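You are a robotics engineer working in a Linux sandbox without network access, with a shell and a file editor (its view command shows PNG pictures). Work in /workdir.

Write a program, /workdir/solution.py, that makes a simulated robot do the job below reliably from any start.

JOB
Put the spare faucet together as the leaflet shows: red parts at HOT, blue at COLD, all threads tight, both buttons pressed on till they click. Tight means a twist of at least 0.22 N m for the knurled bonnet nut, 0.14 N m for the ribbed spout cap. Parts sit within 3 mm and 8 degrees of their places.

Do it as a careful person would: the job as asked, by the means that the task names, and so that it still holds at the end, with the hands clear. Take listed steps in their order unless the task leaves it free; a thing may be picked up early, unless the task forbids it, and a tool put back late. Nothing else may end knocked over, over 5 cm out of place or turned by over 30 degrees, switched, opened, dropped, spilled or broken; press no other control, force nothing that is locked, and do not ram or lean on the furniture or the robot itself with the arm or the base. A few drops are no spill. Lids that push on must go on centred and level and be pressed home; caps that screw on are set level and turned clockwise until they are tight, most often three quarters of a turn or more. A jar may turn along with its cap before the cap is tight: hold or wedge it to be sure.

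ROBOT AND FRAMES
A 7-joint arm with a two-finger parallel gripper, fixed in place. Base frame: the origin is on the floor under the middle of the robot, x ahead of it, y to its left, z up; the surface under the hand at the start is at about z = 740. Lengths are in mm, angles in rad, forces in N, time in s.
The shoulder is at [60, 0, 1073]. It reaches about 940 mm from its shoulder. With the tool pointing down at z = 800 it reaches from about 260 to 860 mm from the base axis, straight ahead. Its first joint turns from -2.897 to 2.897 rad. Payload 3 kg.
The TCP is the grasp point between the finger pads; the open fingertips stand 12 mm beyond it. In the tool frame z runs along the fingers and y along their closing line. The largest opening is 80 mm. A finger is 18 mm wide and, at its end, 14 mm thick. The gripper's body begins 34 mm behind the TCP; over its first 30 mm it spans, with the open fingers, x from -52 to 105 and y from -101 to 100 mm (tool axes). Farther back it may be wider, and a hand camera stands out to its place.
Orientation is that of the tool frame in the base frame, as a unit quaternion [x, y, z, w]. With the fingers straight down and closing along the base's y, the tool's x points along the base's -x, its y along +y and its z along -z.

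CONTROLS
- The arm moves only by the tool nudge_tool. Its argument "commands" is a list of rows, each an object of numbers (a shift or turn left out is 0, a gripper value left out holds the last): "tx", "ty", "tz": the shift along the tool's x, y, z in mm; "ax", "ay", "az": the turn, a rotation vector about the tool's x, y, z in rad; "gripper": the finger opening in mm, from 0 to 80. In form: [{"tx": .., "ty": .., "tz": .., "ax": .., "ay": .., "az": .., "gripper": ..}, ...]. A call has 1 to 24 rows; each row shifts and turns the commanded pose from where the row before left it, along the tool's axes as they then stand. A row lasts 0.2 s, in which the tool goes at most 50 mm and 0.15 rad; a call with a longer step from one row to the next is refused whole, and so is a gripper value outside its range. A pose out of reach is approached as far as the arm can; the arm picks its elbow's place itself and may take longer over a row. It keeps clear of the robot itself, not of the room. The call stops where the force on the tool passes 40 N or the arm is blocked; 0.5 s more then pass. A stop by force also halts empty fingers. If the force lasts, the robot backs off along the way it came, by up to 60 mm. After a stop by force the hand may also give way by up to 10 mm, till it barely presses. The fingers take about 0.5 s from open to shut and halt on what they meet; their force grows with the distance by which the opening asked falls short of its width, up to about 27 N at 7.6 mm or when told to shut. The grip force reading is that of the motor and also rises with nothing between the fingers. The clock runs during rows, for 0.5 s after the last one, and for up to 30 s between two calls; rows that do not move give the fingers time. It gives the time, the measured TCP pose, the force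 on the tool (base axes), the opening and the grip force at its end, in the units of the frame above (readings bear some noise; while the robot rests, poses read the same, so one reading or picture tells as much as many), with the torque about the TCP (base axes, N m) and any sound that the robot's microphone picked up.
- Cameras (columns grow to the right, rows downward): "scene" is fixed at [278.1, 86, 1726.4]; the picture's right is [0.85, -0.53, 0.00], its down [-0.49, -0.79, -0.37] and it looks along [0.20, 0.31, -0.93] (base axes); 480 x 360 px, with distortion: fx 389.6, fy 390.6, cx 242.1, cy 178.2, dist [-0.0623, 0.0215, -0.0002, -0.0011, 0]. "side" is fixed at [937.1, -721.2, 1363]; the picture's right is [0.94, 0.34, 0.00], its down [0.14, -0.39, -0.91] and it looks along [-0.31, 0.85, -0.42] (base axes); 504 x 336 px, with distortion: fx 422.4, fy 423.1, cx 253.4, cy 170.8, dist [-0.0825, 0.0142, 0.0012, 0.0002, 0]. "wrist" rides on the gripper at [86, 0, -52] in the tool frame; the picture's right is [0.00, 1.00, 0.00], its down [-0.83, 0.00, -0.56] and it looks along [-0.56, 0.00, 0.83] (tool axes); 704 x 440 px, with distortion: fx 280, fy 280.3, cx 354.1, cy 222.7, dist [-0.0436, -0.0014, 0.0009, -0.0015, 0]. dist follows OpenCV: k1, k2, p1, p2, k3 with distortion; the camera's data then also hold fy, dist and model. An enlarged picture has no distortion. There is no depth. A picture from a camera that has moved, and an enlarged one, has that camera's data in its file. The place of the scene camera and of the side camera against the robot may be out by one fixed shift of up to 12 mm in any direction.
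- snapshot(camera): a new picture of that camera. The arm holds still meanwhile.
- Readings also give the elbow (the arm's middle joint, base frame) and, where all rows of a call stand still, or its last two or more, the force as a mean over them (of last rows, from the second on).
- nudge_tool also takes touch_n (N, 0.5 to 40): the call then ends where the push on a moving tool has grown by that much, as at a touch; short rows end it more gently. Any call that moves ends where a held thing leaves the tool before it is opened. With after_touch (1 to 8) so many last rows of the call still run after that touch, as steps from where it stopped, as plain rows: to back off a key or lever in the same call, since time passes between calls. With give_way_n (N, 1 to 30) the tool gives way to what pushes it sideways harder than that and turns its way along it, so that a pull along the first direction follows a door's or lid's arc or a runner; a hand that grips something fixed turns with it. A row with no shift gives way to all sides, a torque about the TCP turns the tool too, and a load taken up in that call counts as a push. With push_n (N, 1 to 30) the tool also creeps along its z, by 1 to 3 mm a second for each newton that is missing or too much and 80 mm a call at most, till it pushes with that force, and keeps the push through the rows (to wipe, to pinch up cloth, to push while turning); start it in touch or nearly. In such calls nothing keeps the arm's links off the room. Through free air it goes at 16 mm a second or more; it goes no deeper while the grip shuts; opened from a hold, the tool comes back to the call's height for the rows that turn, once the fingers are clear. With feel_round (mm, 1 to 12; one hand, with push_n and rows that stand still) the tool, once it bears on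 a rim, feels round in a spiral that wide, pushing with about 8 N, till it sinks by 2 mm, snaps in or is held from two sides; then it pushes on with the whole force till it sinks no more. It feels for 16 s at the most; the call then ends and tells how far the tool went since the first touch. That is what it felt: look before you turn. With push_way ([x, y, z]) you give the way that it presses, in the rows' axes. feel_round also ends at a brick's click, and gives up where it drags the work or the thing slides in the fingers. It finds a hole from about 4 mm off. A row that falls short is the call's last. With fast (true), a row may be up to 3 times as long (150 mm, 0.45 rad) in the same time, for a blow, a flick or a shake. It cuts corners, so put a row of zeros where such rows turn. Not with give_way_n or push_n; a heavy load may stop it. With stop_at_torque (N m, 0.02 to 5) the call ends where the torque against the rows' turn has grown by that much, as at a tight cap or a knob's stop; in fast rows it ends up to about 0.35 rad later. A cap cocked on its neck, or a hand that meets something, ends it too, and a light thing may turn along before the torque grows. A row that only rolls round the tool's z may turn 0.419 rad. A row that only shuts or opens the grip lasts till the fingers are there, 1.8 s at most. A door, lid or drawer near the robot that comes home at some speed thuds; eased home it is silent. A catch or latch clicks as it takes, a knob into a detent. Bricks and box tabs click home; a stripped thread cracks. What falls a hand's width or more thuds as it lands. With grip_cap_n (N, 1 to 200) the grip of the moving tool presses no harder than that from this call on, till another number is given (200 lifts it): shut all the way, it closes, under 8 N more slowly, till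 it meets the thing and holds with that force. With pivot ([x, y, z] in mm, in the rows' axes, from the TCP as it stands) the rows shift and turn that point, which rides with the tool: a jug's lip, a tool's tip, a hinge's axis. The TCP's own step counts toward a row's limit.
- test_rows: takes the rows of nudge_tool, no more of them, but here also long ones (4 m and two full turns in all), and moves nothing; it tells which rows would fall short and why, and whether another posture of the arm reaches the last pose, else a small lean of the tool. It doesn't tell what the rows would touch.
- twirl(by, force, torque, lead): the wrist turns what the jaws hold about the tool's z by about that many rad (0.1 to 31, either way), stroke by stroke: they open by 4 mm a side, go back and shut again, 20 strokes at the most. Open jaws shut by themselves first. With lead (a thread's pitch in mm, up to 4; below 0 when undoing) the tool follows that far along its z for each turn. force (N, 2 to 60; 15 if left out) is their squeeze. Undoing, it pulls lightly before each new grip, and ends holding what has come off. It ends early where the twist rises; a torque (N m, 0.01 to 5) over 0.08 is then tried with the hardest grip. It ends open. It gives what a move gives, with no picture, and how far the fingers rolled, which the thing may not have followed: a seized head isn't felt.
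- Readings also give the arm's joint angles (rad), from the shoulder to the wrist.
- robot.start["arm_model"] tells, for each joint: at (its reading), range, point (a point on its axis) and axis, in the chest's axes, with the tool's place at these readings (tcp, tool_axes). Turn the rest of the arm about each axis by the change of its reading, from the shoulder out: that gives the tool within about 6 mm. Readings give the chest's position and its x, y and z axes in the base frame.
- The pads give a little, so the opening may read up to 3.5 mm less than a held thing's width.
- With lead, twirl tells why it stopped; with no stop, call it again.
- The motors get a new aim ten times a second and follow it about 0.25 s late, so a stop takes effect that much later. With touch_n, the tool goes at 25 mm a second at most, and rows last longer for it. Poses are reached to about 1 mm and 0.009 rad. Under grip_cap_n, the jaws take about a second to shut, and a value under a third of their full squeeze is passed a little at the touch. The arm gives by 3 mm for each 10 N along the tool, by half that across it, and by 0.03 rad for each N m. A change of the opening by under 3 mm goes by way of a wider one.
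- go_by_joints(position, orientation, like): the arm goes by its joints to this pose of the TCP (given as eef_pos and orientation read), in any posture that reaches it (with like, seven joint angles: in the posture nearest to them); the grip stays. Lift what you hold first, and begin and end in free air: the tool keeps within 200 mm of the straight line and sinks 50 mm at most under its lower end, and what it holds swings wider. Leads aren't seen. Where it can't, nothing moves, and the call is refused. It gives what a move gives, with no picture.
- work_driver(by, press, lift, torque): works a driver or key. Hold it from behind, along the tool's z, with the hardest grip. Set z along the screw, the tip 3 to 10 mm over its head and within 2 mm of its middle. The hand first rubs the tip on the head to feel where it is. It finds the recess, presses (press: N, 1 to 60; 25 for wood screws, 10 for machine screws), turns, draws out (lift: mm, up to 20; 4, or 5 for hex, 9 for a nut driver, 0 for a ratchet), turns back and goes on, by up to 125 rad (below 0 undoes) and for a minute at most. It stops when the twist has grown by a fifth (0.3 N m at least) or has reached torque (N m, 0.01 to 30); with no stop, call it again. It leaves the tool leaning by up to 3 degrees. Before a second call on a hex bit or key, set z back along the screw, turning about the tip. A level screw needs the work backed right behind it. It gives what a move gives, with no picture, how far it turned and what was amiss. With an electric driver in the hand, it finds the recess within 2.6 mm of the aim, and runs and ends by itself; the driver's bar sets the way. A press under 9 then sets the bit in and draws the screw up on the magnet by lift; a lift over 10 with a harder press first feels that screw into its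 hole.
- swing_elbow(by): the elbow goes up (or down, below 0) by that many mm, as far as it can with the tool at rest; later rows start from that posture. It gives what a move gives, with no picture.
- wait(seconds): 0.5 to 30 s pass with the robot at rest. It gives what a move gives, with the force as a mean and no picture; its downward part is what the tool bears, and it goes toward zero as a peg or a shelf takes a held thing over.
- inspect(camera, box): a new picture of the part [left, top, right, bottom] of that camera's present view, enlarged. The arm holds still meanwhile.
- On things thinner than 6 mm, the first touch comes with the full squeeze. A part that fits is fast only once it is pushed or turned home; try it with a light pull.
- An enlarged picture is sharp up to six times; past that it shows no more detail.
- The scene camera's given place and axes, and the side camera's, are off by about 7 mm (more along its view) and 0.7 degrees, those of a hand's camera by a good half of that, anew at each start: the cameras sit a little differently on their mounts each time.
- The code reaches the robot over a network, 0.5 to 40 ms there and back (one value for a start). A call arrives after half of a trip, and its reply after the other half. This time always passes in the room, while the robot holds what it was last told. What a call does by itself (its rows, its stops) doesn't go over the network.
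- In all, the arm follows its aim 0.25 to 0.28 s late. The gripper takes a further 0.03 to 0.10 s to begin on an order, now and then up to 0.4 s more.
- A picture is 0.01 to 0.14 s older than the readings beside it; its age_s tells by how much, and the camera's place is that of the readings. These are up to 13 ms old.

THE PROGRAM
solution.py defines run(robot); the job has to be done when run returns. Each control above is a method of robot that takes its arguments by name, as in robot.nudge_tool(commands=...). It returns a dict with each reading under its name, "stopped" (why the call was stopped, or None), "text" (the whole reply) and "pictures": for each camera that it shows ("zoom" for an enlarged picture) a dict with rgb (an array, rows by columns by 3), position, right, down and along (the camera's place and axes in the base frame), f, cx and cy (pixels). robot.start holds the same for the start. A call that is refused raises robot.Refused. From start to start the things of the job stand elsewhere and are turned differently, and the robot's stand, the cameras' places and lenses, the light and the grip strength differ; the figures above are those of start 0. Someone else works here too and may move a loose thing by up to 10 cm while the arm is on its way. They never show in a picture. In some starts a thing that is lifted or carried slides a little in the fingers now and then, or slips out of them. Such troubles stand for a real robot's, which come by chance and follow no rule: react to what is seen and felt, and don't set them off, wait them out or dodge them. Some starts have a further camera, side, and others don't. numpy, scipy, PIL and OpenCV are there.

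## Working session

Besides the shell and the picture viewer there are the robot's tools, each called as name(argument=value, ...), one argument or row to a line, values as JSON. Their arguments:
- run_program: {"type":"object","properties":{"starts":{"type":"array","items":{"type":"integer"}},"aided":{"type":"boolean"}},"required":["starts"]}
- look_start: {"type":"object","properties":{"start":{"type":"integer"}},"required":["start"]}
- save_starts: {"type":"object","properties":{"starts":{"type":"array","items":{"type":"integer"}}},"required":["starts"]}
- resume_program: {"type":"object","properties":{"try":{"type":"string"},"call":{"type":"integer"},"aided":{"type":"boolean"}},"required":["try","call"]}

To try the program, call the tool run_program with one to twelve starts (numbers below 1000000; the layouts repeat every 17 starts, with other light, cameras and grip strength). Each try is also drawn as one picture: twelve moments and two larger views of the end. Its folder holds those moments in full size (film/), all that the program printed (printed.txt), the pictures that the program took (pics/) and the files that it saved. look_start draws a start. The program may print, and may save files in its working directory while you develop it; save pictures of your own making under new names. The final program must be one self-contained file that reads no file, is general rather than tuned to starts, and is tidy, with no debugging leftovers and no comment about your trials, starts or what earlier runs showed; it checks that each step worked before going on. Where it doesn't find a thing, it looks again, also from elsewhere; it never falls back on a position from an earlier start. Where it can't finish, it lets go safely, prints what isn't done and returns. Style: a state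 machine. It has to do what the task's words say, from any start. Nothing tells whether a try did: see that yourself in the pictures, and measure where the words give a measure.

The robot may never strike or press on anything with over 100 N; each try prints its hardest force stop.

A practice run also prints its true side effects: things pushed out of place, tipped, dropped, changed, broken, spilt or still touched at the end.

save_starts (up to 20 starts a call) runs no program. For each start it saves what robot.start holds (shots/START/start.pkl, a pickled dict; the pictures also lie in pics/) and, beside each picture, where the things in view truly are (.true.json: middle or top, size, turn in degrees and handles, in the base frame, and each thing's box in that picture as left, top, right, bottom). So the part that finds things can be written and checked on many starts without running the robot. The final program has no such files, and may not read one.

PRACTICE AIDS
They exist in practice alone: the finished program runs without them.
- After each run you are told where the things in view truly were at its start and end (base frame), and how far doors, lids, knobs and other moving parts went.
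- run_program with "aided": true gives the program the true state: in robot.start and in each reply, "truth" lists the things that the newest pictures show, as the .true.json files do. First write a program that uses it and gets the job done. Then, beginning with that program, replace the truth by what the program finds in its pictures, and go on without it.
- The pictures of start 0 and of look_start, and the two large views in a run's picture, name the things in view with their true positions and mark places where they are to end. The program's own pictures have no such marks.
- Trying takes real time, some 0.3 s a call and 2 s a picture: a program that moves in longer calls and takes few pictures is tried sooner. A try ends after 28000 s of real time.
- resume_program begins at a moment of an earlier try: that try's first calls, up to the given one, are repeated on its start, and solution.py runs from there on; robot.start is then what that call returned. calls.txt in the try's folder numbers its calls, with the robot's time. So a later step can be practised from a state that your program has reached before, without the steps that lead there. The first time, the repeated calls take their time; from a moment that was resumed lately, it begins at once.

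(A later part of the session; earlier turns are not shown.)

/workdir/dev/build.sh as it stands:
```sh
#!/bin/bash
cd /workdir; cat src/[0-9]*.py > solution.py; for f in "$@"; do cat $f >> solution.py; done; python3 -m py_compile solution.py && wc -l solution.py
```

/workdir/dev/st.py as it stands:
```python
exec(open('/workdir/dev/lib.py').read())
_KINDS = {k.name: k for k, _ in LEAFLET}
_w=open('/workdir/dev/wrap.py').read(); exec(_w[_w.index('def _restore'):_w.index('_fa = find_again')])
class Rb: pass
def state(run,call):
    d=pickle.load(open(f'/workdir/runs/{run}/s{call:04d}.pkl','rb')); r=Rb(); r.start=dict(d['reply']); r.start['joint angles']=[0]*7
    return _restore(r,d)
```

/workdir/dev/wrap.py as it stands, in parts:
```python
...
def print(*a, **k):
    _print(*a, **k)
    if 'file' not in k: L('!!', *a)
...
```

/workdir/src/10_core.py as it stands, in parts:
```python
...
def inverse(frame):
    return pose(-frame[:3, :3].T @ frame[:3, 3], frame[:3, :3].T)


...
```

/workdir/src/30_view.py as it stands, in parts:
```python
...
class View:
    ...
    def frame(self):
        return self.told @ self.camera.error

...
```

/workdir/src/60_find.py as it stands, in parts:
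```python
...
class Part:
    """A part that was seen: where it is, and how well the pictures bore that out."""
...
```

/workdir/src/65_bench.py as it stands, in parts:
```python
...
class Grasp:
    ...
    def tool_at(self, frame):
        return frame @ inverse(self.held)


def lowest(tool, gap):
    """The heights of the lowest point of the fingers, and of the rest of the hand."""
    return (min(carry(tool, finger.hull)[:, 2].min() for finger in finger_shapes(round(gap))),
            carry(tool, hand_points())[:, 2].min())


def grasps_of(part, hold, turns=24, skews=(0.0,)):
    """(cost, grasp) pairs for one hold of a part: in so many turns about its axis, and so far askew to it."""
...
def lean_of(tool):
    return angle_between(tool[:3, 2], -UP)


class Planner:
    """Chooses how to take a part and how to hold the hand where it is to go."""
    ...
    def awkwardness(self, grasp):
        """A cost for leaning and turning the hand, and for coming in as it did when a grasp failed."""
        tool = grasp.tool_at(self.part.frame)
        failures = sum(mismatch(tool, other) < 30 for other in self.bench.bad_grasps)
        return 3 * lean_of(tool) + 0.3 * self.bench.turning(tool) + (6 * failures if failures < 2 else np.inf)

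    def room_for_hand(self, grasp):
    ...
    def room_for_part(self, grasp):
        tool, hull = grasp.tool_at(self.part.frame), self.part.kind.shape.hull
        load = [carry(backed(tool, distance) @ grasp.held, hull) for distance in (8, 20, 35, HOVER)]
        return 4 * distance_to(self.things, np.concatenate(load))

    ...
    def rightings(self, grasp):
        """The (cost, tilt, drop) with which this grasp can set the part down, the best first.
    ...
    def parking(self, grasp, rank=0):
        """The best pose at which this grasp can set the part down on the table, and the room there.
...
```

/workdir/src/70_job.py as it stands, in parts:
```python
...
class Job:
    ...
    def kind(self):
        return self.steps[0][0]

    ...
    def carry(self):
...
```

```bash
cd /workdir && cat src/50_room.py && sed -n 1,110p src/40_arm.py
```

```text
# ------------------------------------------------------------------ the room

TABLE = 740.0
FAR = 2000.0
WALL_GAP, RAIL_GAP, RAIL_HEIGHT = 19.0, 2.0, 105.0
LEAFLET_SLOPE, LEAFLET_LENGTH = pose(turn=(0, -0.98, 0)), 330.0
AMPLE = 10.0


def opened(mask, size):
    return cv2.morphologyEx(mask.astype(np.uint8), cv2.MORPH_OPEN, np.ones((size, size), np.uint8)) > 0


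def blobs_of(mask, least=1):
    """The (row, column) lists of a mask's connected parts, the largest first."""
    _, labels, stats, _ = cv2.connectedComponentsWithStats(mask.astype(np.uint8))
    order = 1 + np.argsort(-stats[1:, cv2.CC_STAT_AREA])
    return [np.argwhere(labels == k) for k in order if stats[k, cv2.CC_STAT_AREA] >= least]


class Chart:
    """A plan of the table round the faucet, as some pictures and an earlier chart show it."""

    CELL, HALF = 3.0, 280

    def __init__(self, body, views, earlier=None):
        self.body = body
        steps = self.CELL * np.arange(-self.HALF, self.HALF + 1)
        self.grid = carry(body, lattice(steps, steps, [0])[:, :, 0])
        self.bare = self.bare_in(views)
        self.pale = np.any([view.tints_at(self.grid) == WHITE for view in views], axis=0)
        if earlier:
            self.bare, self.pale = self.bare | earlier.bare, self.pale | earlier.pale
        self.pale &= ~self.bare
        top = self.place(blobs_of(opened(self.bare, 5))[0])
        self.low, self.high = top.min(0), top.max(0)

    def bare_in(self, views):
        return np.any([opened(view.tints_at(self.grid) == GREEN, 2) for view in views], axis=0)

    def place(self, cells):
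        return (np.asarray(cells, float) - self.HALF) * self.CELL

    def spans(self, points, margin=0):
        """Which of the points are over the table."""
        local = carry(inverse(self.body), points)[..., :2]
        return np.all((local > self.low + margin) & (local < self.high - margin), axis=-1)

    def walls(self):
        """All beyond the table counts as a wall with a rail on it, except on the robot's side."""
        span = (-FAR, FAR)
        return [(Shape(Block(xs, ys, (bottom, FAR))), self.body)
                for gap, bottom in ((WALL_GAP, -FAR), (RAIL_GAP, RAIL_HEIGHT))
                for xs, ys in (((self.high[0] + gap, FAR), span),
                               (span, (self.high[1] + gap, FAR)),
                               (span, (-FAR, self.low[1] - gap)))]

    def leaflets(self, known):
        """Leaflets behind the faucet, told by a long straight foot with table before it and paper beyond."""
        feet = []
        for angle in np.radians(np.arange(-35, 35.1, 1.0)):
            turn = cv2.getRotationMatrix2D((self.HALF, self.HALF), -np.degrees(angle), 1)
            bare, pale = (cv2.warpAffine(layer.astype(np.float32), turn, layer.shape)
                          for layer in (self.bare, self.pale))
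            sheet = np.roll(cv2.blur(pale, (15, 21)), -11, 0) > 0.6
            length = (np.roll(bare, 1, 0) * np.roll(pale, -1, 0) * sheet).sum(1) * self.CELL
            for row in np.flatnonzero(length > 130):
                paper = cv2.blur(pale[row + 1:row + 4].mean(0, keepdims=True), (5, 1)) > 0.4
                run = blobs_of(paper)[0][:, 1]
                feet.append((length[row], angle, self.place(row), self.place([run.min(), run.max()])))
        found = list(known)
        for _, angle, ahead, ends in sorted(feet, key=lambda foot: -foot[0]):
            foot = self.body @ spin(angle) @ pose((ahead, 0, 0))
            middle = carry(foot, (0, ends.mean(), 0))
            if ahead > 60 and ends[1] - ends[0] > 170 and distance_to(found, middle[None]) > 40:
                sheet = Block((0, LEAFLET_LENGTH), ends, (-6, 0), frame=LEAFLET_SLOPE)
                prop = Block((LEAFLET_LENGTH - 6, LEAFLET_LENGTH), ends, (-300, 0), frame=LEAFLET_SLOPE)
                found.append((Shape(sheet, prop), foot))
        return found

    def ramps(self, leaflets):
        """Wherever else the back of the table has not been seen, a further leaflet may stand."""
        first = self.HALF + 20
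        hidden = cv2.morphologyEx((~self.bare[first:]).astype(np.uint8), cv2.MORPH_OPEN, np.ones((35, 23)))
        feet = self.place(np.stack([first + hidden.argmax(0), np.arange(hidden.shape[1])], axis=1))
        points = carry(self.body, feet @ np.eye(2, 3))
        doubtful = self.spans(points, 5) & (distances_to(leaflets, points, 50) > 45)
        steps = feet[:, 0] // 40
        runs = [feet[blob[:, 1]] for step in np.unique(steps)
                for blob in blobs_of((doubtful & (steps == step))[None], 4)]
        return [(Shape(Block((0, LEAFLET_LENGTH), (-5, 5) + run[[0, -1], 1], (-150, 0), frame=LEAFLET_SLOPE)),
                 self.body @ pose((run[:, 0].min(), 0, 0))) for run in runs]

    def clutter(self, views, known):
        """Boxes round whatever covers the table and is none of the known things."""
        strange = np.zeros_like(self.bare)
        for view in views:
            odd = view.tints != UNSEEN
            for shape, frame in known:
                odd &= ~view.cover(shape, frame, 4)
            strange |= remap(odd.astype(np.uint8), view.project(self.grid), cv2.INTER_NEAREST) > 0
        strange &= ~self.bare_in(views) & self.spans(self.grid, 10)
        patches = []
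        for blob in blobs_of(opened(strange, 3)):
            tiles = (blob - blob.min(0)) // 50 @ (1, 100)
            patches += [self.place(blob[tiles == tile]) for tile in np.unique(tiles)]
        return [self.box_round(points) for points in patches]

    def tiles(self):
        """Boxes that cover the whole table: what has not been looked at may hold anything."""
        corners = lattice(*(spaced(low, high, 110) for low, high in zip(self.low, self.high)), [0])[:, :, 0, :2]
        return [self.box_round(corners[row:row + 2, column:column + 2].reshape(-1, 2))
                for row, column in np.ndindex(corners[1:, 1:, 0].shape)]

    def box_round(self, points):
        """A box over some points of the chart, the higher the wider they spread."""
        middle, sides, angle = cv2.minAreaRect(points.astype(np.float32))
        xs, ys = ((-side / 2 - 2, side / 2 + 2) for side in sides)
        box = Shape(Block(xs, ys, (0, np.clip(1.2 * min(sides), 35, 85))))
        return box, self.body @ pose((*middle, 0)) @ spin(np.radians(angle))


def distance_to(things, points, limit=50.0):
    """The least distance, up to a limit, from the points to any of the (shape, pose) pairs."""
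    low, high = points.min(0, initial=np.inf), points.max(0, initial=-np.inf)
    for shape, frame in things:
        middle = carry(frame, shape.middle)
        if np.maximum(low - middle, middle - high).max() < shape.size + limit:
            limit = distances_to([(shape, frame)], points, limit).min()
    return limit


def distances_to(things, points, limit):
    """Each point's distance, up to a limit, from the nearest of the (shape, pose) pairs."""
    distances = np.full(points.shape[:-1], float(limit))
    for shape, frame in things:
        near = np.linalg.norm(points - carry(frame, shape.middle), axis=-1) < shape.size + limit
        if near.any():
            distances[near] = np.minimum(distances[near], shape.distance(carry(inverse(frame), points[near])))
    return distances


def best_of(options, *clearances):
    """Of (cost, choice) pairs, the choice whose least clearance less its cost is best; None if none is clear."""
    def merit(spare):
        return spare - 3 / spare if spare > 0 else -np.inf

    best, top = None, -np.inf
    for cost, choice in sorted(options, key=lambda option: option[0]):
        spare = AMPLE
        for clearance in clearances:
            if merit(spare) - cost > top:
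                spare = min(spare, clearance(choice))
        if merit(spare) - cost > top:
            best, top = choice, merit(spare) - cost
    return best


class Room:
    """What the arm has to keep clear of, as lists of (shape, pose) pairs."""

    def __init__(self):
        self.furniture, self.clutter = [], []

    def clearance(self, tools, gap, things, load=NO_POINTS, least=0):
        """The room to spare round the hand, and round a load (points in its frame), at these poses.
        Clutter may be no more than shade, so it always leaves a trace of room."""
        fingers = np.concatenate([load, *(finger.skin for finger in finger_shapes(round(gap)))])
        spare = AMPLE
        for tool in tools:
            tips = carry(tool, fingers)
            arm = np.concatenate([carry(tool, hand_points()), carry(wrist_of(tool), FOREARM_POINTS)])
            if tips[len(load):, 2].min() < TABLE + 1 or arm[:, 2].min() < TABLE + 1:
                return -np.inf
            low = arm[arm[:, 2] < TABLE + 130]
            spare = min(spare, (distance_to(self.furniture, np.concatenate([tips, arm])) - 2) / 3,
                        distance_to(things, tips, 12) - 1, distance_to(things, low, 14) - 3,
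                        max(distance_to(self.clutter, np.concatenate([tips, low]), AMPLE), 0.1))
            if spare <= least:
                break
        return spare


# ------------------------------------------------------------------- the arm

SHOULDER = np.array([60.0, 0.0, 1073.0])
FINGERS_DOWN = pose(turn=(0, np.pi, 0))
CAMERA_TILT = 0.597
CAMERA_MOUNT = pose((86.3, 0, -51.5), (0, -CAMERA_TILT, 0)) @ spin(np.pi / 2)
TWIST_RANGE = (-1.9, 3.5)
STRETCH_RANGE = (243.0, 714.0)
UPPER_ARM, FOREARM, FOREARM_CRANK = 327.0, 393.0, 0.21
PAD_MIDDLE, FINGERTIP = 3.2, 11.7


def tool_pose(at, yaw, pitch=0.0):
    """Fingers down, with the camera looking toward yaw; pitch leans the fingertips that way."""
    return pose(at) @ spin(yaw) @ pose(turn=(0, -pitch, 0)) @ FINGERS_DOWN


def bearing(point):
    return heading(np.asarray(point) - SHOULDER)


def attitude(tool):
    """A tool pose's lean (a rotation vector) and its yaw, unwound as the wrist would have it."""
    lean = swing(-UP, tool[:3, 2])
    yaw = heading(-(lean[:3, :3].T @ tool[:3, 0]))
    middle = bearing(tool[:3, 3]) + np.mean(TWIST_RANGE)
    return turn_of(lean), middle + wrap(yaw - middle)


def twist_of(tool):
    return attitude(tool)[1] - bearing(tool[:3, 3])


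def glide(start, goal, step, turn):
    """Poses from start (left out) to goal, at most step mm and turn rad apart."""
    (lean0, yaw0), (lean1, yaw1) = attitude(start), attitude(goal)
    shift = goal[:3, 3] - start[:3, 3]
    count = max(np.linalg.norm(shift) / step, 1.1 * np.hypot(np.linalg.norm(lean1 - lean0), yaw1 - yaw0) / turn, 1)
    return [pose(start[:3, 3] + k * shift, lean0 + k * (lean1 - lean0))
            @ spin(yaw0 + k * (yaw1 - yaw0)) @ FINGERS_DOWN
            for k in np.linspace(0, 1, int(np.ceil(count)) + 1)[1:]]


def wrist_of(tool):
    """Roughly the frame of the wrist's hinge: x away from the shoulder, y along the hinge."""
    up = -tool[:3, 2]
    top = tool[:3, 3] + 207 * up
    hinge = unit(np.cross(up, top - SHOULDER))
    out = np.cross(hinge, up)
    return pose(top - 88 * out, np.array([out, hinge, up]).T)


def in_reach(tool, slack=0):
    """Whether the arm can take a pose with its elbow on top and its wrist bent downward.
    slack (1 or -1) widens or narrows the limits a little."""
    span = wrist_of(tool)[:3, 3] - SHOULDER
    stretch = np.linalg.norm(span)
    if not STRETCH_RANGE[0] - 8 * slack < stretch < STRETCH_RANGE[1] + min(4 * slack, 15 * slack):
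        return False
    dip = np.arccos((FOREARM ** 2 + stretch ** 2 - UPPER_ARM ** 2) / (2 * FOREARM * stretch)) + FOREARM_CRANK
    forearm = spin(heading(span)) @ pose(turn=(0, dip - np.arcsin(span[2] / stretch), 0))
    along, aside, above = tool[:3, 2] @ forearm[:3, :3]
    twists = twist_of(tool) + np.array([0, np.arctan2(aside, 0.25 - min(above, 0))])
    return (np.arctan2(above, along) < 0.05 + 0.1 * slack
            and TWIST_RANGE[0] - 0.15 * slack < twists.min() and twists.max() < TWIST_RANGE[1] + 0.15 * slack)


def mismatch(tool, other):
    """How far apart two poses are, in mm at about the size of the hand."""
    return np.linalg.norm((tool - other) * [60, 60, 60, 1])


def sight(yaw, slant):
    """The direction that looks down and toward yaw, at this slant from the vertical."""
    return np.sin(slant) * level(yaw) - np.cos(slant) * UP


def vantage(target, distance, yaw, slant, dip=-0.15):
    """The tool pose from which the camera has this sight of a target."""
    tool = tool_pose((0, 0, 0), yaw, slant - dip - CAMERA_TILT)
    return pose(target - distance * sight(yaw, slant) - carry(tool, CAMERA_MOUNT[:3, 3])) @ tool


def backed(tool, distance):
    return tool @ pose((0, 0, -distance))


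@lru_cache(maxsize=None)
def finger_shapes(gap):
    inner = gap / 2
    return [Shape(Block((-8.8, 8.8), (side * inner, side * (inner + 13.5)), (-5.8, FINGERTIP)),
                  Block((-9.5, 9.5), (side * (inner + 9), side * (inner + 20)), (-15, -5.8)),
                  Block((-10.5, 10.5), (side * (inner + 14), side * (inner + 26)), (-37, -15)))
            for side in (-1, 1)]


@lru_cache(maxsize=None)
def hand_points():
    """Points on the hand without its fingers: palm, the box behind it, camera and wrist."""
    pieces = [(Block((-21, 21), (-101, 101), (-62, -35.5)), 8),
              (Block((-30, 30), (-104, 102), (-110, -62)), 20),
              (Block((-52, -28), (-17, 17), (-88, -39)), 9),
              (Block((-14, 14), (-14, 14), (-25, 4), frame=CAMERA_MOUNT), 8),
              (pipe((90, 0, -65), (30, 0, -95), 8, OTHER), 12),
              (Block((-39, 39), (-90, 95), (-160, -110)), 30),
              (Drum(52, -300, -160), 25)]
    return np.concatenate([carry(piece.frame, piece.skin(gap)[0]) for piece, gap in pieces])
```

```bash
cd /workdir && cat > /tmp/t1.py <<'E'
exec(open('dev/st.py').read())
import sys
for call in (34,63,92,120,147):
    j=state('038_start5128',call); b=j.bench; p=j.part
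    P=Planner(b,p)
    print('call',call,'part in body',carry(inverse(b.body),p.frame[:3,3]),carry(inverse(b.body),carry(p.frame,(151,0,34))),'up',inverse(b.body)[:3,:3]@p.frame[:3,:3]@p.kind.up,'tilt',p.tilt,'chart',b.chart.low,b.chart.high)
    opts=[(cost+P.rightings(g)[0][0]+P.awkwardness(g),hi,g) for hi,h in enumerate(p.kind.holds) for cost,g in grasps_of(p,h,24,[0.0])]
    b.parkings=9
    opts=[(cost+P.rightings(g)[0][0]+P.awkwardness(g),hi,g) for hi,h in enumerate(p.kind.holds) for cost,g in grasps_of(p,h,24,[0.0])]
    opts.sort(key=lambda o:o[0])
    n=0
    for c,hi,g in opts:
        rh=P.room_for_hand(g)
        if rh<=0: continue
        r=P.rightings(g)[0]
        pk=P.parking(g)
        t=g.tool_at(p.frame)
        print(f' c{c:.1f} hold{hi} rh{rh:.1f} rp{P.room_for_part(g):.1f} drop{r[2]:.1f} tilt{Part(p.kind,r[1]).tilt:.2f} picklean{lean_of(t):.2f} closing_z{t[2,1]:.2f} putlean{lean_of(g.tool_at(r[1])):.2f} park{pk[1]:.1f}')
        n+=1
        if n>7: break
E
python3 /tmp/t1.py
```

```text
call 34 part in body [-305.75  253.04   16.7 ] [-256.64  106.4    10.37] up [0.95 0.31 0.01] tilt 1.5647337057544237 chart [-330. -684.] [315. 318.]
 c66.3 hold1 rh5.0 rp200.0 drop10.8 tilt0.47 picklean0.38 closing_z-0.26 putlean0.90 park10.0
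 c80.0 hold1 rh7.4 rp200.0 drop14.8 tilt0.47 picklean0.32 closing_z-0.26 putlean0.99 park10.0
 c84.2 hold1 rh7.5 rp200.0 drop15.2 tilt0.47 picklean0.32 closing_z-0.26 putlean0.99 park10.0
 c88.1 hold7 rh10.0 rp200.0 drop15.6 tilt0.47 picklean0.32 closing_z0.26 putlean0.82 park10.0
 c89.1 hold7 rh10.0 rp200.0 drop15.6 tilt0.47 picklean0.32 closing_z-0.26 putlean0.82 park10.0
 c96.1 hold7 rh10.0 rp200.0 drop17.2 tilt0.47 picklean0.28 closing_z0.26 putlean0.83 park10.0
 c96.1 hold6 rh10.0 rp200.0 drop17.5 tilt0.47 picklean0.32 closing_z0.26 putlean0.82 park10.0
 c97.0 hold7 rh10.0 rp200.0 drop17.2 tilt0.47 picklean0.28 closing_z-0.26 putlean0.83 park10.0
call 63 part in body [-111.66 -115.25   17.13] [-266.22 -109.82   10.77] up [-0.05 -1.    0.  ] tilt 1.5664212295216053 chart [-330. -684.] [315. 318.]
 c92.4 hold7 rh10.0 rp200.0 drop17.0 tilt0.47 picklean0.28 closing_z0.26 putlean0.83 park10.0
 c98.1 hold7 rh10.0 rp200.0 drop17.6 tilt0.47 picklean0.28 closing_z0.26 putlean0.83 park10.0
 c101.1 hold6 rh10.0 rp200.0 drop18.9 tilt0.47 picklean0.28 closing_z0.26 putlean0.83 park10.0
 c104.1 hold7 rh10.0 rp199.4 drop19.2 tilt0.47 picklean0.26 closing_z0.26 putlean0.84 park10.0
 c107.1 hold6 rh10.0 rp200.0 drop19.5 tilt0.47 picklean0.28 closing_z0.26 putlean0.83 park10.0
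 c110.1 hold7 rh10.0 rp199.4 drop19.8 tilt0.47 picklean0.26 closing_z0.26 putlean0.84 park10.0
 c110.8 hold5 rh10.0 rp200.0 drop20.9 tilt0.47 picklean0.28 closing_z0.26 putlean0.83 park10.0
 c112.0 hold7 rh10.0 rp193.2 drop20.5 tilt0.47 picklean0.28 closing_z0.26 putlean0.86 park10.0
call 92 part in body [-110.62 -135.58   16.74] [-265.17 -130.43   10.14] up [-0.04 -1.    0.01] tilt 1.563720961339473 chart [-330. -684.] [315. 318.]
 c95.0 hold7 rh10.0 rp200.0 drop17.0 tilt0.47 picklean0.28 closing_z0.26 putlean0.82 park10.0
 c97.9 hold6 rh10.0 rp200.0 drop18.3 tilt0.47 picklean0.28 closing_z0.26 putlean0.82 park10.0
 c100.9 hold7 rh10.0 rp197.1 drop18.6 tilt0.47 picklean0.26 closing_z0.26 putlean0.84 park10.0
 c103.8 hold6 rh10.0 rp200.0 drop19.0 tilt0.47 picklean0.28 closing_z0.26 putlean0.82 park10.0
 c106.8 hold7 rh10.0 rp197.1 drop19.2 tilt0.47 picklean0.26 closing_z0.26 putlean0.84 park10.0
 c107.3 hold5 rh10.0 rp200.0 drop20.3 tilt0.47 picklean0.28 closing_z0.26 putlean0.82 park10.0
 c107.5 hold4 rh10.0 rp200.0 drop20.6 tilt0.47 picklean0.32 closing_z0.26 putlean0.82 park10.0
 c110.4 hold6 rh10.0 rp197.1 drop20.6 tilt0.47 picklean0.26 closing_z0.26 putlean0.84 park10.0
call 120 part in body [-112.43 -136.7    17.04] [-266.99 -131.86   10.31] up [-0.04 -1.    0.01] tilt 1.5640267304633422 chart [-330. -684.] [315. 318.]
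 c95.7 hold7 rh10.0 rp200.0 drop17.1 tilt0.47 picklean0.28 closing_z0.26 putlean0.82 park10.0
 c98.6 hold6 rh10.0 rp200.0 drop18.5 tilt0.47 picklean0.28 closing_z0.26 putlean0.82 park10.0
 c101.6 hold7 rh10.0 rp200.0 drop18.7 tilt0.47 picklean0.26 closing_z0.26 putlean0.84 park10.0
 c104.6 hold6 rh10.0 rp200.0 drop19.1 tilt0.47 picklean0.28 closing_z0.26 putlean0.82 park10.0
 c107.6 hold7 rh10.0 rp200.0 drop19.4 tilt0.47 picklean0.26 closing_z0.26 putlean0.84 park10.0
 c108.2 hold5 rh10.0 rp200.0 drop20.4 tilt0.47 picklean0.28 closing_z0.26 putlean0.82 park10.0
 c108.4 hold4 rh10.0 rp200.0 drop20.7 tilt0.47 picklean0.32 closing_z0.26 putlean0.82 park10.0
 c111.2 hold6 rh10.0 rp200.0 drop20.7 tilt0.47 picklean0.26 closing_z0.26 putlean0.84 park10.0
call 147 part in body [-111.91 -133.46   17.07] [-266.51 -131.     10.08] up [-0.03 -1.    0.01] tilt 1.5652867342183236 chart [-330. -684.] [315. 318.]
 c95.4 hold7 rh10.0 rp200.0 drop17.1 tilt0.47 picklean0.28 closing_z0.26 putlean0.83 park10.0
 c98.3 hold6 rh10.0 rp200.0 drop18.4 tilt0.47 picklean0.28 closing_z0.26 putlean0.83 park10.0
 c101.3 hold7 rh10.0 rp200.0 drop18.7 tilt0.47 picklean0.26 closing_z0.26 putlean0.84 park10.0
 c104.3 hold6 rh10.0 rp200.0 drop19.0 tilt0.47 picklean0.28 closing_z0.26 putlean0.83 park10.0
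 c107.2 hold7 rh10.0 rp200.0 drop19.3 tilt0.47 picklean0.26 closing_z0.26 putlean0.84 park10.0
 c107.9 hold5 rh10.0 rp200.0 drop20.4 tilt0.47 picklean0.28 closing_z0.26 putlean0.83 park10.0
 c108.0 hold4 rh10.0 rp200.0 drop20.7 tilt0.47 picklean0.32 closing_z0.26 putlean0.82 park10.0
 c110.9 hold6 rh10.0 rp200.0 drop20.6 tilt0.47 picklean0.26 closing_z0.26 putlean0.84 park10.0
```

```bash
cd /workdir && cat > /tmp/t1.py <<'E'
exec(open('dev/st.py').read())
import sys
for call,turns in ((34,48),(34,96),(63,48),(63,96),(63,180)):
    j=state('038_start5128',call); b=j.bench; p=j.part
    P=Planner(b,p); t0=time.process_time()
    b.parkings=9
    opts=[(cost+P.rightings(g)[0][0]+P.awkwardness(g),hi,g) for hi,h in enumerate(p.kind.holds) for cost,g in grasps_of(p,h,turns,[0.0])]
    print('call',call,turns,len(opts),time.process_time()-t0)
    opts.sort(key=lambda o:o[0])
    n=0
    for c,hi,g in opts:
        rh=P.room_for_hand(g)
        if rh<=0: continue
        r=P.rightings(g)[0]
        pk=P.parking(g)
        t=g.tool_at(p.frame)
        print(f' c{c:.1f} hold{hi} op{g.opening} rh{rh:.1f} drop{r[2]:.1f} tilt{Part(p.kind,r[1]).tilt:.2f} picklean{lean_of(t):.2f} closing_z{t[2,1]:.2f} putlean{lean_of(g.tool_at(r[1])):.2f} park{pk[1]:.1f}',carry(g.held,p.kind.holds[hi].at), np.array(lowest(t,g.opening))-740)
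        n+=1
        if n>7: break
E
python3 /tmp/t1.py
```

```text
call 34 48 1531 4.1753864730000005
 c48.8 hold1 op29 rh0.9 drop8.6 tilt0.38 picklean0.68 closing_z0.13 putlean0.59 park10.0 [-3.28 -0.   10.19] [ 1.8  16.36]
 c56.5 hold1 op29 rh1.6 drop7.7 tilt0.47 picklean0.58 closing_z0.13 putlean0.59 park10.0 [-2.67 -0.   10.17] [ 1.8  22.44]
 c57.4 hold3 op25 rh5.8 drop9.2 tilt0.47 picklean0.40 closing_z0.38 putlean0.69 park10.0 [ 0.67 -0.   10.19] [ 1.8  15.47]
 c60.4 hold4 op25 rh2.4 drop9.6 tilt0.47 picklean0.39 closing_z0.38 putlean0.71 park10.0 [ 0.   -0.   10.12] [ 1.8  16.73]
 c61.3 hold2 op25 rh0.4 drop9.8 tilt0.47 picklean0.43 closing_z0.38 putlean0.69 park10.0 [ 1.33 -0.   10.12] [ 1.8  13.82]
 c61.3 hold4 op25 rh1.6 drop9.6 tilt0.47 picklean0.39 closing_z-0.38 putlean0.71 park10.0 [ 0.    0.   10.12] [ 1.8  16.73]
 c65.8 hold2 op25 rh1.2 drop11.2 tilt0.47 picklean0.40 closing_z0.38 putlean0.69 park10.0 [ 0.6  -0.    9.51] [ 1.8  15.47]
 c66.3 hold1 op29 rh5.0 drop10.8 tilt0.47 picklean0.38 closing_z-0.26 putlean0.90 park10.0 [ 1.95  0.   12.67] [ 1.8  23.35]
call 34 96 3052 7.832778813999999
 c48.8 hold1 op29 rh0.9 drop8.6 tilt0.38 picklean0.68 closing_z0.13 putlean0.59 park10.0 [-3.28 -0.   10.19] [ 1.8  16.36]
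 c49.7 hold1 op29 rh10.0 drop8.7 tilt0.38 picklean0.69 closing_z0.20 putlean0.61 park10.0 [-4.39 -0.   11.6 ] [ 1.8 16.6]
 c56.5 hold1 op29 rh1.6 drop7.7 tilt0.47 picklean0.58 closing_z0.13 putlean0.59 park10.0 [-2.67 -0.   10.17] [ 1.8  22.44]
 c57.4 hold1 op29 rh10.0 drop7.9 tilt0.47 picklean0.60 closing_z0.20 putlean0.62 park10.0 [-3.64 -0.   11.68] [ 1.8  20.08]
 c57.4 hold3 op25 rh5.8 drop9.2 tilt0.47 picklean0.40 closing_z0.38 putlean0.69 park10.0 [ 0.67 -0.   10.19] [ 1.8  15.47]
 c57.5 hold1 op36 rh0.3 drop9.1 tilt0.47 picklean0.34 closing_z-0.20 putlean0.88 park10.0 [ 1.64  0.   11.6 ] [ 1.8 29.3]
 c60.4 hold4 op25 rh2.4 drop9.6 tilt0.47 picklean0.39 closing_z0.38 putlean0.71 park10.0 [ 0.   -0.   10.12] [ 1.8  16.73]
 c60.9 hold1 op29 rh3.8 drop9.4 tilt0.47 picklean0.34 closing_z-0.20 putlean0.88 park10.0 [ 1.45  0.   10.93] [ 1.8  28.62]
call 63 48 1376 3.7537787760000008
 c54.5 hold4 op25 rh10.0 drop7.6 tilt0.47 picklean0.40 closing_z0.38 putlean0.70 park10.0 [ 0.69 -0.   10.47] [ 1.8  15.47]
 c54.8 hold3 op25 rh10.0 drop8.2 tilt0.47 picklean0.43 closing_z0.38 putlean0.69 park10.0 [ 1.38 -0.   10.39] [ 1.8  13.82]
 c57.3 hold5 op25 rh10.0 drop8.0 tilt0.47 picklean0.39 closing_z0.38 putlean0.71 park10.0 [ 0.  -0.  10.4] [ 1.8  16.74]
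 c58.9 hold3 op25 rh10.0 drop9.6 tilt0.47 picklean0.40 closing_z0.38 putlean0.70 park10.0 [ 0.63 -0.    9.78] [ 1.8  15.47]
 c61.0 hold3 op32 rh10.0 drop11.0 tilt0.47 picklean0.39 closing_z0.38 putlean0.71 park10.0 [-0.   -0.   10.46] [ 1.8  18.07]
 c61.1 hold2 op32 rh10.0 drop10.5 tilt0.47 picklean0.40 closing_z0.38 putlean0.70 park10.0 [ 0.7  -0.   10.53] [ 1.8  16.81]
 c61.9 hold4 op25 rh10.0 drop10.0 tilt0.47 picklean0.39 closing_z0.38 putlean0.71 park10.0 [ 0.   -0.    9.71] [ 1.8  16.74]
 c62.7 hold2 op25 rh10.0 drop10.3 tilt0.47 picklean0.43 closing_z0.38 putlean0.69 park10.0 [ 1.25 -0.    9.7 ] [ 1.8  13.82]
call 63 96 2756 7.268706324999997
 c45.0 hold3 op25 rh10.0 drop3.8 tilt0.47 picklean0.46 closing_z0.44 putlean0.65 park10.0 [ 0.   -0.   10.66] [ 1.8 11. ]
 c45.7 hold2 op25 rh10.0 drop3.4 tilt0.47 picklean0.47 closing_z0.44 putlean0.63 park10.0 [ 0.71 -0.   10.7 ] [1.8  9.77]
 c50.8 hold2 op25 rh10.0 drop5.9 tilt0.47 picklean0.46 closing_z0.44 putlean0.65 park10.0 [ 0.   -0.    9.94] [ 1.8 11. ]
 c54.5 hold4 op25 rh10.0 drop7.6 tilt0.47 picklean0.40 closing_z0.38 putlean0.70 park10.0 [ 0.69 -0.   10.47] [ 1.8  15.47]
 c54.8 hold2 op25 rh8.2 drop7.5 tilt0.47 picklean0.47 closing_z0.44 putlean0.67 park10.0 [-0.71 -0.   10.7 ] [1.8  9.77]
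 c54.8 hold3 op25 rh10.0 drop8.2 tilt0.47 picklean0.43 closing_z0.38 putlean0.69 park10.0 [ 1.38 -0.   10.39] [ 1.8  13.82]
 c57.3 hold5 op25 rh10.0 drop8.0 tilt0.47 picklean0.39 closing_z0.38 putlean0.71 park10.0 [ 0.  -0.  10.4] [ 1.8  16.74]
 c58.9 hold3 op25 rh10.0 drop9.6 tilt0.47 picklean0.40 closing_z0.38 putlean0.70 park10.0 [ 0.63 -0.    9.78] [ 1.8  15.47]
call 63 180 5156 13.283098007999996
 c44.0 hold2 op25 rh7.1 drop2.0 tilt0.47 picklean0.49 closing_z0.47 putlean0.62 park10.0 [ 0.   -0.   10.71] [1.8 8.3]
 c46.0 hold3 op25 rh10.0 drop4.4 tilt0.47 picklean0.45 closing_z0.44 putlean0.65 park10.0 [-0.   -0.   10.55] [ 1.8  11.38]
 c46.6 hold2 op25 rh10.0 drop3.9 tilt0.47 picklean0.46 closing_z0.44 putlean0.64 park10.0 [ 0.7  -0.   10.59] [ 1.8  10.15]
 c49.8 hold3 op25 rh10.0 drop6.3 tilt0.47 picklean0.43 closing_z0.41 putlean0.67 park10.0 [ 0.69 -0.   10.43] [ 1.8  13.19]
 c52.1 hold2 op25 rh10.0 drop6.5 tilt0.47 picklean0.45 closing_z0.44 putlean0.65 park10.0 [ 0.   -0.    9.83] [ 1.8  11.38]
 c52.5 hold4 op25 rh10.0 drop6.8 tilt0.47 picklean0.42 closing_z0.41 putlean0.68 park10.0 [-0.   -0.   10.37] [ 1.8  14.45]
 c53.3 hold2 op25 rh10.0 drop7.0 tilt0.47 picklean0.46 closing_z0.41 putlean0.67 park10.0 [ 1.37 -0.   10.34] [ 1.8  11.56]
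 c56.2 hold2 op25 rh8.7 drop8.0 tilt0.47 picklean0.46 closing_z0.44 putlean0.68 park10.0 [-0.7  -0.   10.59] [ 1.8  10.15]
```

```bash
cd /workdir && ls -d runs/*start11 runs/*start113 runs/*start3411 runs/*5128 2>/dev/null; for r in runs/*start11 runs/*start113 runs/038*; do if [ -f $r/log.txt ]; then echo == $r; grep -E "^(PLAN|PARK|LOCATE) spout|=> (held|part spout)|!!" $r/log.txt | awk '/spout/{f=1} f' | head -40 | cut -c1-130; fi; done
```

```text
runs/013_start11
runs/019_start11
runs/031_start113
runs/034_start3411
runs/037_start5128
runs/038_start5128
== runs/013_start11
== runs/019_start11
LOCATE spout call606
  => part spout [114.54 535.43 756.68] yaw22.6 tilt89.4 h16.2 score 0.80 TRUE d[ 1.18 -1.66 -0.13] {'size': [34.0, 180.0, 67.0], '
PLAN spout call613
  => held [-65.87   8.37   0.94] [ 0.33 -0.94 -0.01] 32 parks
  => held [-65.44   8.31  -0.74] [ 0.33 -0.94 -0.01] 32 parks
PARK spout call623
LOCATE spout call635
  => part spout [110.22 594.6  756.88] yaw-67.4 tilt90.5 h16.4 score 0.86 TRUE d[-0.93 -0.08 -0.33] {'size': [34.0, 180.0, 67.0], 
PLAN spout call641
  => held [ -40.46 -144.92  -26.4 ] [ 0.98 -0.   -0.18] 36 parks
!! GRASP: the fingers met something beside the spout
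LOCATE spout call648
  => part spout [105.37 598.34 756.6 ] yaw-68.1 tilt90.3 h16.2 score 0.84 TRUE d[-0.37  0.05 -0.51] {'size': [34.0, 180.0, 67.0], 
PLAN spout call654
  => held [-65.86   8.37   0.65] [ 0.33 -0.94  0.  ] 32 parks
  => held [-66.34   8.47  -0.05] [ 0.33 -0.94  0.  ] 32 parks
PARK spout call661
LOCATE spout call674
  => part spout [ 97.4  607.99 756.77] yaw-68.8 tilt90.2 h16.3 score 0.83 TRUE d[-1.09 -0.08 -0.35] {'size': [34.0, 180.0, 67.0], 
PLAN spout call681
  => held [-65.86   8.37   0.65] [ 0.33 -0.94  0.  ] 32 parks
  => held [-66.02   8.58   0.11] [ 0.33 -0.94 -0.01] 32 parks
PARK spout call688
LOCATE spout call701
  => part spout [ 96.76 609.26 756.48] yaw-69.1 tilt90.6 h16.0 score 0.76 TRUE d[-0.95 -0.02 -0.76] {'size': [34.0, 180.0, 67.0], 
PLAN spout call708
  => held [ -34.37 -151.68    9.38] [ 0.96  0.   -0.27] 36 parks
  => held [ -34.57 -151.69    9.35] [ 0.96  0.   -0.27] 36 parks
PARK spout call720
LOCATE spout call732
  => part spout [ 76.16 599.42 743.27] yaw-51.7 tilt12.3 h2.8 score 0.89 TRUE d[-0.53  0.18 -1.54] {'size': [34.0, 180.0, 67.0], '
PLAN spout call738
  => held [-0.5   0.   23.99] [ 0.03  0.   -1.  ] 48 
  => held [-1.2  -0.19 23.42] [ 0.03  0.   -1.  ] 48 
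  => held [-1.2  -0.19 23.42] [ 0.03  0.   -1.  ] 48 
  => part spout [392.5  611.71 793.73] yaw-135.0 tilt0.0 h53.3 score 0.86 TRUE d[1.09 0.24 2.19] {'size': [34.0, 180.0, 67.0], 'ya
LOCATE spout cap call759
  => part spout cap [505.57 345.19 740.44] yaw0.0 tilt0.0 h0.0 score 0.95 TRUE d[0.57 0.19 0.19] {'size': [34.0, 34.0, 23.0], 'yaw
PLAN spout cap call767
  => held [ 0.  0. 18.] [ 0.  0. -1.] 48 
== runs/031_start113
LOCATE spout call576
  => part spout [114.08 535.55 756.44] yaw22.7 tilt89.3 h16.3 score 0.83 TRUE d[ 0.65 -1.48 -0.38] {'size': [34.0, 180.0, 67.0], '
PLAN spout call583
  => held [-65.87   8.37   0.94] [ 0.33 -0.94 -0.01] 32 parks
  => held [-65.88   8.13   0.31] [ 0.34 -0.94 -0.01] 32 parks
PARK spout call591
LOCATE spout call603
  => part spout [ 20.64 582.11 756.67] yaw-44.4 tilt90.0 h16.5 score 0.87 TRUE d[-0.72 -0.54 -0.51] {'size': [34.0, 180.0, 67.0], 
PLAN spout call609
  => held [-65.85   8.37   0.61] [ 0.33 -0.94 -0.  ] 32 parks
  => held [-65.99   8.27   0.65] [ 0.33 -0.94  0.  ] 32 parks
PARK spout call617
LOCATE spout call629
  => part spout [391.13 446.44 756.68] yaw-134.1 tilt90.0 h16.5 score 0.87 TRUE d[-0.18  0.67 -0.58] {'size': [34.0, 180.0, 67.0],
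PLAN spout call635
  => held [-65.85   8.37   0.54] [ 0.33 -0.94  0.  ] 32 parks
  => held [-66.1    8.49  -0.93] [ 0.33 -0.94  0.  ] 32 parks
PARK spout call642
LOCATE spout call654
  => part spout [420.3  416.14 756.59] yaw-134.1 tilt89.8 h16.4 score 0.85 TRUE d[-0.98  0.36 -0.44] {'size': [34.0, 180.0, 67.0],
PLAN spout call660
  => held [-126.83    8.05   31.47] [ 0.29 -0.91 -0.31] 25 parks
  => held [-126.64    8.26   31.42] [ 0.29 -0.91 -0.31] 25 parks
PARK spout call670
LOCATE spout call686
  => part spout [433.68 414.75 742.93] yaw-138.6 tilt12.2 h2.8 score 0.88 TRUE d[ 0.33  0.03 -1.76] {'size': [34.0, 180.0, 67.0], 
PLAN spout call694
  => held [-0.37  0.   24.51] [ 0.02  0.   -1.  ] 48 
  => held [-0.42 -0.1  23.45] [ 0.03  0.   -1.  ] 48 
  => held [-0.42 -0.1  23.45] [ 0.03  0.   -1.  ] 48 
  => part spout [392.54 611.44 792.77] yaw-135.1 tilt0.0 h52.6 score 0.84 TRUE d[0.98 1.11 1.24] {'size': [34.0, 180.0, 67.0], 'ya
LOCATE spout cap call710
  => part spout cap [505.31 345.09 740.18] yaw0.1 tilt0.0 h-0.0 score 0.90 TRUE d[ 0.31  0.09 -0.07] {'size': [34.0, 34.0, 23.0], 
PLAN spout cap call717
  => held [ 0.  0. 18.] [ 0.  0. -1.] 48 
  => held [ 0.76  0.1  17.46] [-0. -0. -1.] 48 
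  => held [ 0.76  0.1  17.46] [-0. -0. -1.] 48 
  => part spout cap [392.3  611.69 828.69] yaw30.0 tilt0.0 h88.5 score 0.94 TRUE d[ 0.3  -0.31 -0.56] {'size': [34.0, 34.0, 23.0],
  => part spout cap [392.27 611.51 824.  ] yaw30.0 tilt0.0 h83.8 score 0.93 TRUE d[ 0.27 -0.49 -1.25] {'size': [34.0, 34.0, 23.0],
!! The faucet is put together.
== runs/038_start5128
LOCATE spout call28
  => part spout [ -2.38 573.49 756.37] yaw-39.1 tilt90.2 h16.7 score 0.86 
PLAN spout call34
  => held [-65.86   8.37   0.67] [ 0.33 -0.94  0.  ] 32 parks
  => held [-64.82   8.15   1.33] [ 0.33 -0.94  0.  ] 32 parks
PARK spout call45
LOCATE spout call57
  => part spout [395.38 450.64 756.8 ] yaw-149.7 tilt90.2 h17.1 score 0.79 
PLAN spout call63
  => held [-65.85   8.37   0.63] [ 0.33 -0.94  0.  ] 32 parks
  => held [-65.22   8.45   1.38] [ 0.33 -0.95  0.  ] 32 parks
PARK spout call74
LOCATE spout call86
  => part spout [410.51 437.02 756.41] yaw-149.6 tilt90.1 h16.7 score 0.85 
PLAN spout call92
  => held [-65.85   8.37   0.57] [ 0.33 -0.94  0.  ] 32 parks
  => held [-66.     8.08  -0.08] [ 0.33 -0.94  0.01] 32 parks
PARK spout call102
LOCATE spout call114
  => part spout [410.03 434.95 756.71] yaw-149.4 tilt90.1 h17.0 score 0.84 
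PLAN spout call120
  => held [-65.85   8.37   0.51] [ 0.33 -0.94  0.  ] 32 parks
  => held [-66.15   8.08   1.34] [ 0.33 -0.94  0.  ] 32 parks
PARK spout call129
LOCATE spout call141
  => part spout [408.1  437.61 756.75] yaw-148.6 tilt90.2 h17.1 score 0.84 
PLAN spout call147
  => held [-129.01    8.06   18.44] [ 0.32 -0.91 -0.27] 25 parks
  => held [-129.34    7.65   18.9 ] [ 0.32 -0.91 -0.27] 25 parks
PARK spout call154
LOCATE spout call170
  => part spout [426.32 420.58 743.14] yaw-129.4 tilt12.2 h3.5 score 0.88 
PLAN spout call178
  => held [-0.37 -0.   24.51] [ 0.02 -0.   -1.  ] 48 
  => held [ 0.1  -0.08 25.75] [ 0.02 -0.   -1.  ] 48 
  => held [-12.27  -0.13  22.44] [ 0.57 -0.   -0.82] 48 
  => held [-12.27  -0.13  22.44] [ 0.57 -0.   -0.82] 48 
PARK spout call191
LOCATE spout call203
  => part spout [406.96 434.44 743.22] yaw-99.9 tilt12.5 h3.5 score 0.90 
```

```bash
cd /workdir && cat dev/rs.py; head -3 runs/038_start5128/calls.txt | cut -c1-150; tail -2 runs/038_start5128/calls.txt | cut -c1-150; sed -n '/PLAN spout call147/,/LOCATE spout call170/p' runs/038_start5128/log.txt | cut -c1-210 | head -40; sed -n 110,226p src/40_arm.py
```

```text
import sys,base64,os
run,call=sys.argv[1],int(sys.argv[2]); state=sys.argv[3] if len(sys.argv)>3 else 'CHOOSE'
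d=base64.b64encode(open(f'/workdir/runs/{run}/s{call:04d}.pkl','rb').read()).decode()
open('/tmp/rs.py','w').write(f'''
import base64
_D=_pk.loads(base64.b64decode("{d}")); _CALLS[0]={call}
def _before(j): pass
def _run(robot):
    j=_restore(robot,_D); j.resume=State.{state}
    if not _before(j): j.run()
''')
os.system('/workdir/dev/build.sh dev/wrap.py /tmp/rs.py '+' '.join(sys.argv[4:]))
1 0.8 s nudge_tool
2 0.8 s snapshot
3 2.2 s snapshot
957 1615.7 s snapshot
958 1619.7 s nudge_tool
PLAN spout call147
  => held [-129.01    8.06   18.44] [ 0.32 -0.91 -0.27] 25 parks
APPROACH spout call147
    t1369 n12  p[343.3, 312.6, 828.6] e[-1.09 -0.87  0.71] j3 0.0 w[ 0.8  0.4 -0.8] yaw0.89 lean0.28 F[-0.4, -0.3, -0.3] Mz0.0 g24.4/0.0  
    t1370 n4  p[336.8, 324.3, 780.3] e[-0.35 -1.08  1.26] j3 0.1 w[ 1.   0.3 -1. ] yaw0.89 lean0.28 F[-0.4, -0.1, 0.5] Mz0.01 g24.4/0.2  
  pic 52 by look_at
GRASP spout call150
    t1372 n5 {'touch_n': 5} p[334.4, 329.5, 760.8] e[-0.02 -0.38 -0.11] j3 0.1 w[ 1.1  0.2 -1. ] yaw0.89 lean0.28 F[-0.6, 0.2, -0.1] Mz-0.01 g24.4/0.1  
    t1373 n1  p[334.3, 329.6, 760.9] e[-0.12 -0.28 -0.01] j3 0.1 w[ 1.1  0.2 -1. ] yaw0.89 lean0.28 F[-0.4, 0.1, 0.7] Mz0.02 g16.2/24.0  
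  pic 53 by look_at
    t1374 n4  p[345.5, 312.3, 827.0] e[ 1.11 -1.17 -1.22] j3 0.0 w[ 0.8  0.4 -0.8] yaw0.89 lean0.28 F[-0.1, -0.2, -1.9] Mz0.01 g16.2/23.5  
  => held [-129.34    7.65   18.9 ] [ 0.32 -0.91 -0.27] 25 parks
PARK spout call154
  pic 54 by look_at
  inhand [0. 0. 0.] [0. 0. 0.] 0.85 -> 0.85
    t1378 n10  p[303.2, 357.1, 841.4] e[ 0.25 -0.68  0.76] j3 -0.5 w[-0.7  0.9  0.9] yaw0.93 lean0.82 F[0.9, 0.5, -1.0] Mz-0.03 g16.2/24.0  
    t1378 n0 {'by': 300} p[303.3, 357.0, 841.0] e[ 0.35 -0.78  0.36] j3 -0.5 w[-0.8  0.9  0.9] yaw0.93 lean0.83 F[-0.4, -0.2, -2.0] Mz-0.02 g16.2/24.2  
    t1380 n5  p[341.4, 322.7, 807.4] e[ 0.22 -0.67 -0.76] j3 -0.6 w[-0.8  0.8  0.9] yaw0.93 lean0.83 F[-0.2, -0.7, -1.1] Mz0.0 g16.2/23.7  
    t1382 n8 {'touch_n': 3} p[341.2, 321.4, 793.0] e[ 0.02 -1.97 -0.16] j3 -0.5 w[-0.8  0.8  1. ] yaw0.93 lean0.83 F[-0.7, -0.2, -1.3] Mz-0.02 g16.2/24.4  
    t1383 n1  p[341.2, 321.5, 793.2] e[ 0.02 -1.87  0.04] j3 -0.5 w[-0.8  0.8  1. ] yaw0.93 lean0.83 F[-0.5, 0.1, 0.8] Mz0.01 g25.3/0.1  
    t1385 n6  p[302.6, 357.0, 840.3] e[-0.35 -0.78 -0.34] j3 -0.5 w[-0.8  0.9  0.9] yaw0.93 lean0.83 F[0.2, 0.3, 0.5] Mz0.05 g25.3/0.0  
    t1388 n15  p[378.5, 355.2, 967.5] e[ 0.62 -1.77 -0.72] j3 -0.6 w[0.2 0.9 1.1] yaw-0.45 lean0.20 F[-0.3, 0.6, -1.2] Mz-0.01 g79.2/0.0  
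    t1389 n0 {'by': 300} p[378.5, 355.2, 967.4] e[ 0.62 -1.77 -0.82] j3 -0.6 w[0.2 0.9 1.1] yaw-0.45 lean0.20 F[0.2, 0.2, 1.0] Mz0.01 g79.2/0.1  
  pic 55 by look_round
    t1393 n17  p[379.3, 354.3, 967.5] e[ 0.64 -1.21 -0.72] j3 -0.5 w[-0.1  1.  -0.5] yaw1.44 lean0.20 F[0.7, -0.7, 0.5] Mz0.0 g79.2/0.2  
    t1394 n0 {'by': 300} p[379.2, 354.3, 967.5] e[ 0.54 -1.21 -0.72] j3 -0.5 w[-0.1  1.  -0.5] yaw1.44 lean0.20 F[-0.2, 0.8, -0.6] Mz0.02 g79.2/0.1  
  pic 56 by look_round
    t1398 n17  p[379.4, 354.8, 968.0] e[-0.39 -1.92 -0.22] j3 -0.5 w[-0.3  0.6 -2.2] yaw3.35 lean0.20 F[0.5, 0.1, -0.6] Mz-0.01 g79.2/0.2  
    t1399 n0 {'by': 300} p[379.3, 354.7, 968.2] e[-0.49 -2.02 -0.02] j3 -0.5 w[-0.3  0.6 -2.2] yaw3.35 lean0.20 F[-0.7, 0.4, -0.3] Mz0.0 g79.2/0.0  
  pic 57 by look_round
  body [392.72 611.09 739.67] yaw45.0 tilt0.0 err [-2.8   3.44 -3.16] clutter 29 leaflets 1 rest 1
   stock spout [426.3  420.57 742.8 ] yaw-129.4 tilt12.3 0.90
   stock spout cap [505.55 345.1  739.67] yaw0.0 tilt0.0 0.79
  cpu 13
CHOOSE spout call170
LOCATE spout call170


FOREARM_POINTS = carry(swing(UP, (0, 1, 0)), Drum(58, -80, 128).skin(25)[0])


class Arm:
    """The robot's controls in terms of poses, and its hand camera."""

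    def __init__(self, robot):
        self.robot, self.reply = robot, robot.start
        self.camera, self.lens = Camera(), robot.start["pictures"]["wrist"]
        self.aim = self.tool
        self.clicked = False

    @property
    def tool(self):
        return pose(self.reply["eef_pos"], Rotation.from_quat(self.reply["orientation"]).as_matrix())

    @property
    def gap(self):
        return self.reply["finger_gap"]

    @property
    def squeezes(self):
        return self.gap > 2 and self.reply["grip_force"] > 4

    @property
    def contortion(self):
        """How far the upper arm or the forearm has rolled away from the plain posture."""
        return max(abs(self.reply["joint angles"][2]), abs(self.reply["joint angles"][4]) - 0.8)

    def call(self, control, **arguments):
        """Runs a control that gives readings; returns why it was stopped, if it was."""
        self.reply = getattr(self.robot, control)(**arguments)
        self.clicked |= any(sound in str(self.reply.get("heard")) for sound in ("snap", "click"))
        return self.reply["stopped"]

    def nudge(self, rows, **options):
        """Runs any number of rows, and keeps track of the commanded pose."""
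        for first in range(0, len(rows), 24):
            batch = rows[first:first + 24]
            stopped = self.call("nudge_tool", commands=batch, **options)
            for row in batch:
                self.aim = self.aim @ pose([row.get(k, 0) for k in ("tx", "ty", "tz")],
                                           [row.get(k, 0) for k in ("ax", "ay", "az")])
            give = 10 + np.linalg.norm(self.reply["force"])
            cut_short = stopped or "push_n" not in options and mismatch(self.aim, self.tool) > give
            if cut_short or "push_n" in options:
                self.aim = self.tool
            if cut_short:
                return stopped
        return None

    def rows_to(self, goals, step, turn):
        rows, last = [], self.aim
        for goal in goals:
            for frame in glide(last, goal, step, turn):
                change = inverse(last) @ frame
                values = [*change[:3, 3], *turn_of(change)]
                rows.append(dict(zip(("tx", "ty", "tz", "ax", "ay", "az"), map(float, values))))
                last = frame
        return rows

    def move(self, *goals, step=45.0, gap=None, settle=0, **options):
        """Goes straight from goal to goal; returns why the move was stopped, if it was."""
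        rows = self.rows_to(goals, step, 0.14)
        if gap is not None:
            rows[0]["gripper"] = float(min(gap, 80))
        return self.nudge(rows + [{}] * settle, **options)

    def trim(self, goal, within=0.6):
        """Corrects the last of a move by the readings; returns why it was stopped, if it was."""
        for _ in range(3):
            miss = inverse(self.tool) @ goal
            if np.linalg.norm(miss[:3, 3] * [1, 1, 0.5]) < within and np.linalg.norm(turn_of(miss)) < 0.014:
                break
            drift = inverse(self.aim) @ self.tool
            share = 0.8 if np.linalg.norm(drift[:3, 3]) > 1.5 else 0.5
            self.aim = self.aim @ pose(share * drift[:3, 3], 0.5 * turn_of(drift))
            stopped = self.move(goal, step=5.0)
            if stopped:
                return stopped
        return None

    def grip(self, gap):
        return self.nudge([{"gripper": float(min(gap, 80))}])

    def release(self):
        """Opens the fingers a little, and further if they have caught on something."""
        for _ in range(3):
            self.grip(self.gap + 9)
            if not self.squeezes:
                break

    def view_of(self, picture):
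        """The picture's axes are read more finely than the tool's, the tool's place more truly."""
        view = View(picture, self.camera)
        tool = pose(self.tool[:3, 3], (view.told @ inverse(CAMERA_MOUNT))[:3, :3])
        view.tool, view.told = tool, tool @ CAMERA_MOUNT
        view.screens = [(finger, tool) for finger in finger_shapes(round(self.gap))]
        return view

    def snapshot(self):
        return self.view_of(self.robot.snapshot(camera="wrist")["pictures"]["wrist"])

    def look(self, point, radius):
        """An enlarged picture of what lies within radius of a point."""
        local = carry(inverse(self.tool @ CAMERA_MOUNT @ self.camera.error), point)
        extent = np.array(self.lens["rgb"].shape[1::-1])
        flat = local[:2] / max(local[2], 20.0)
        spot = (self.lens["f"] * flat * (1 + self.lens["dist"][0] * min(flat @ flat, 2.0))
                + [self.lens["cx"], self.lens["cy"]])
        half = self.lens["f"] * radius * np.sqrt(1 + flat[1] ** 2) / max(local[2], 20.0)
        half = np.clip(half / extent[1], 1 / 11, 1 / 2) * extent
        spot = np.clip(spot, half, extent - half)
        box = [int(round(v)) for v in (*(spot - half), *(spot + half))]
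        return self.view_of(self.robot.inspect(camera="wrist", box=box)["pictures"]["zoom"])
```

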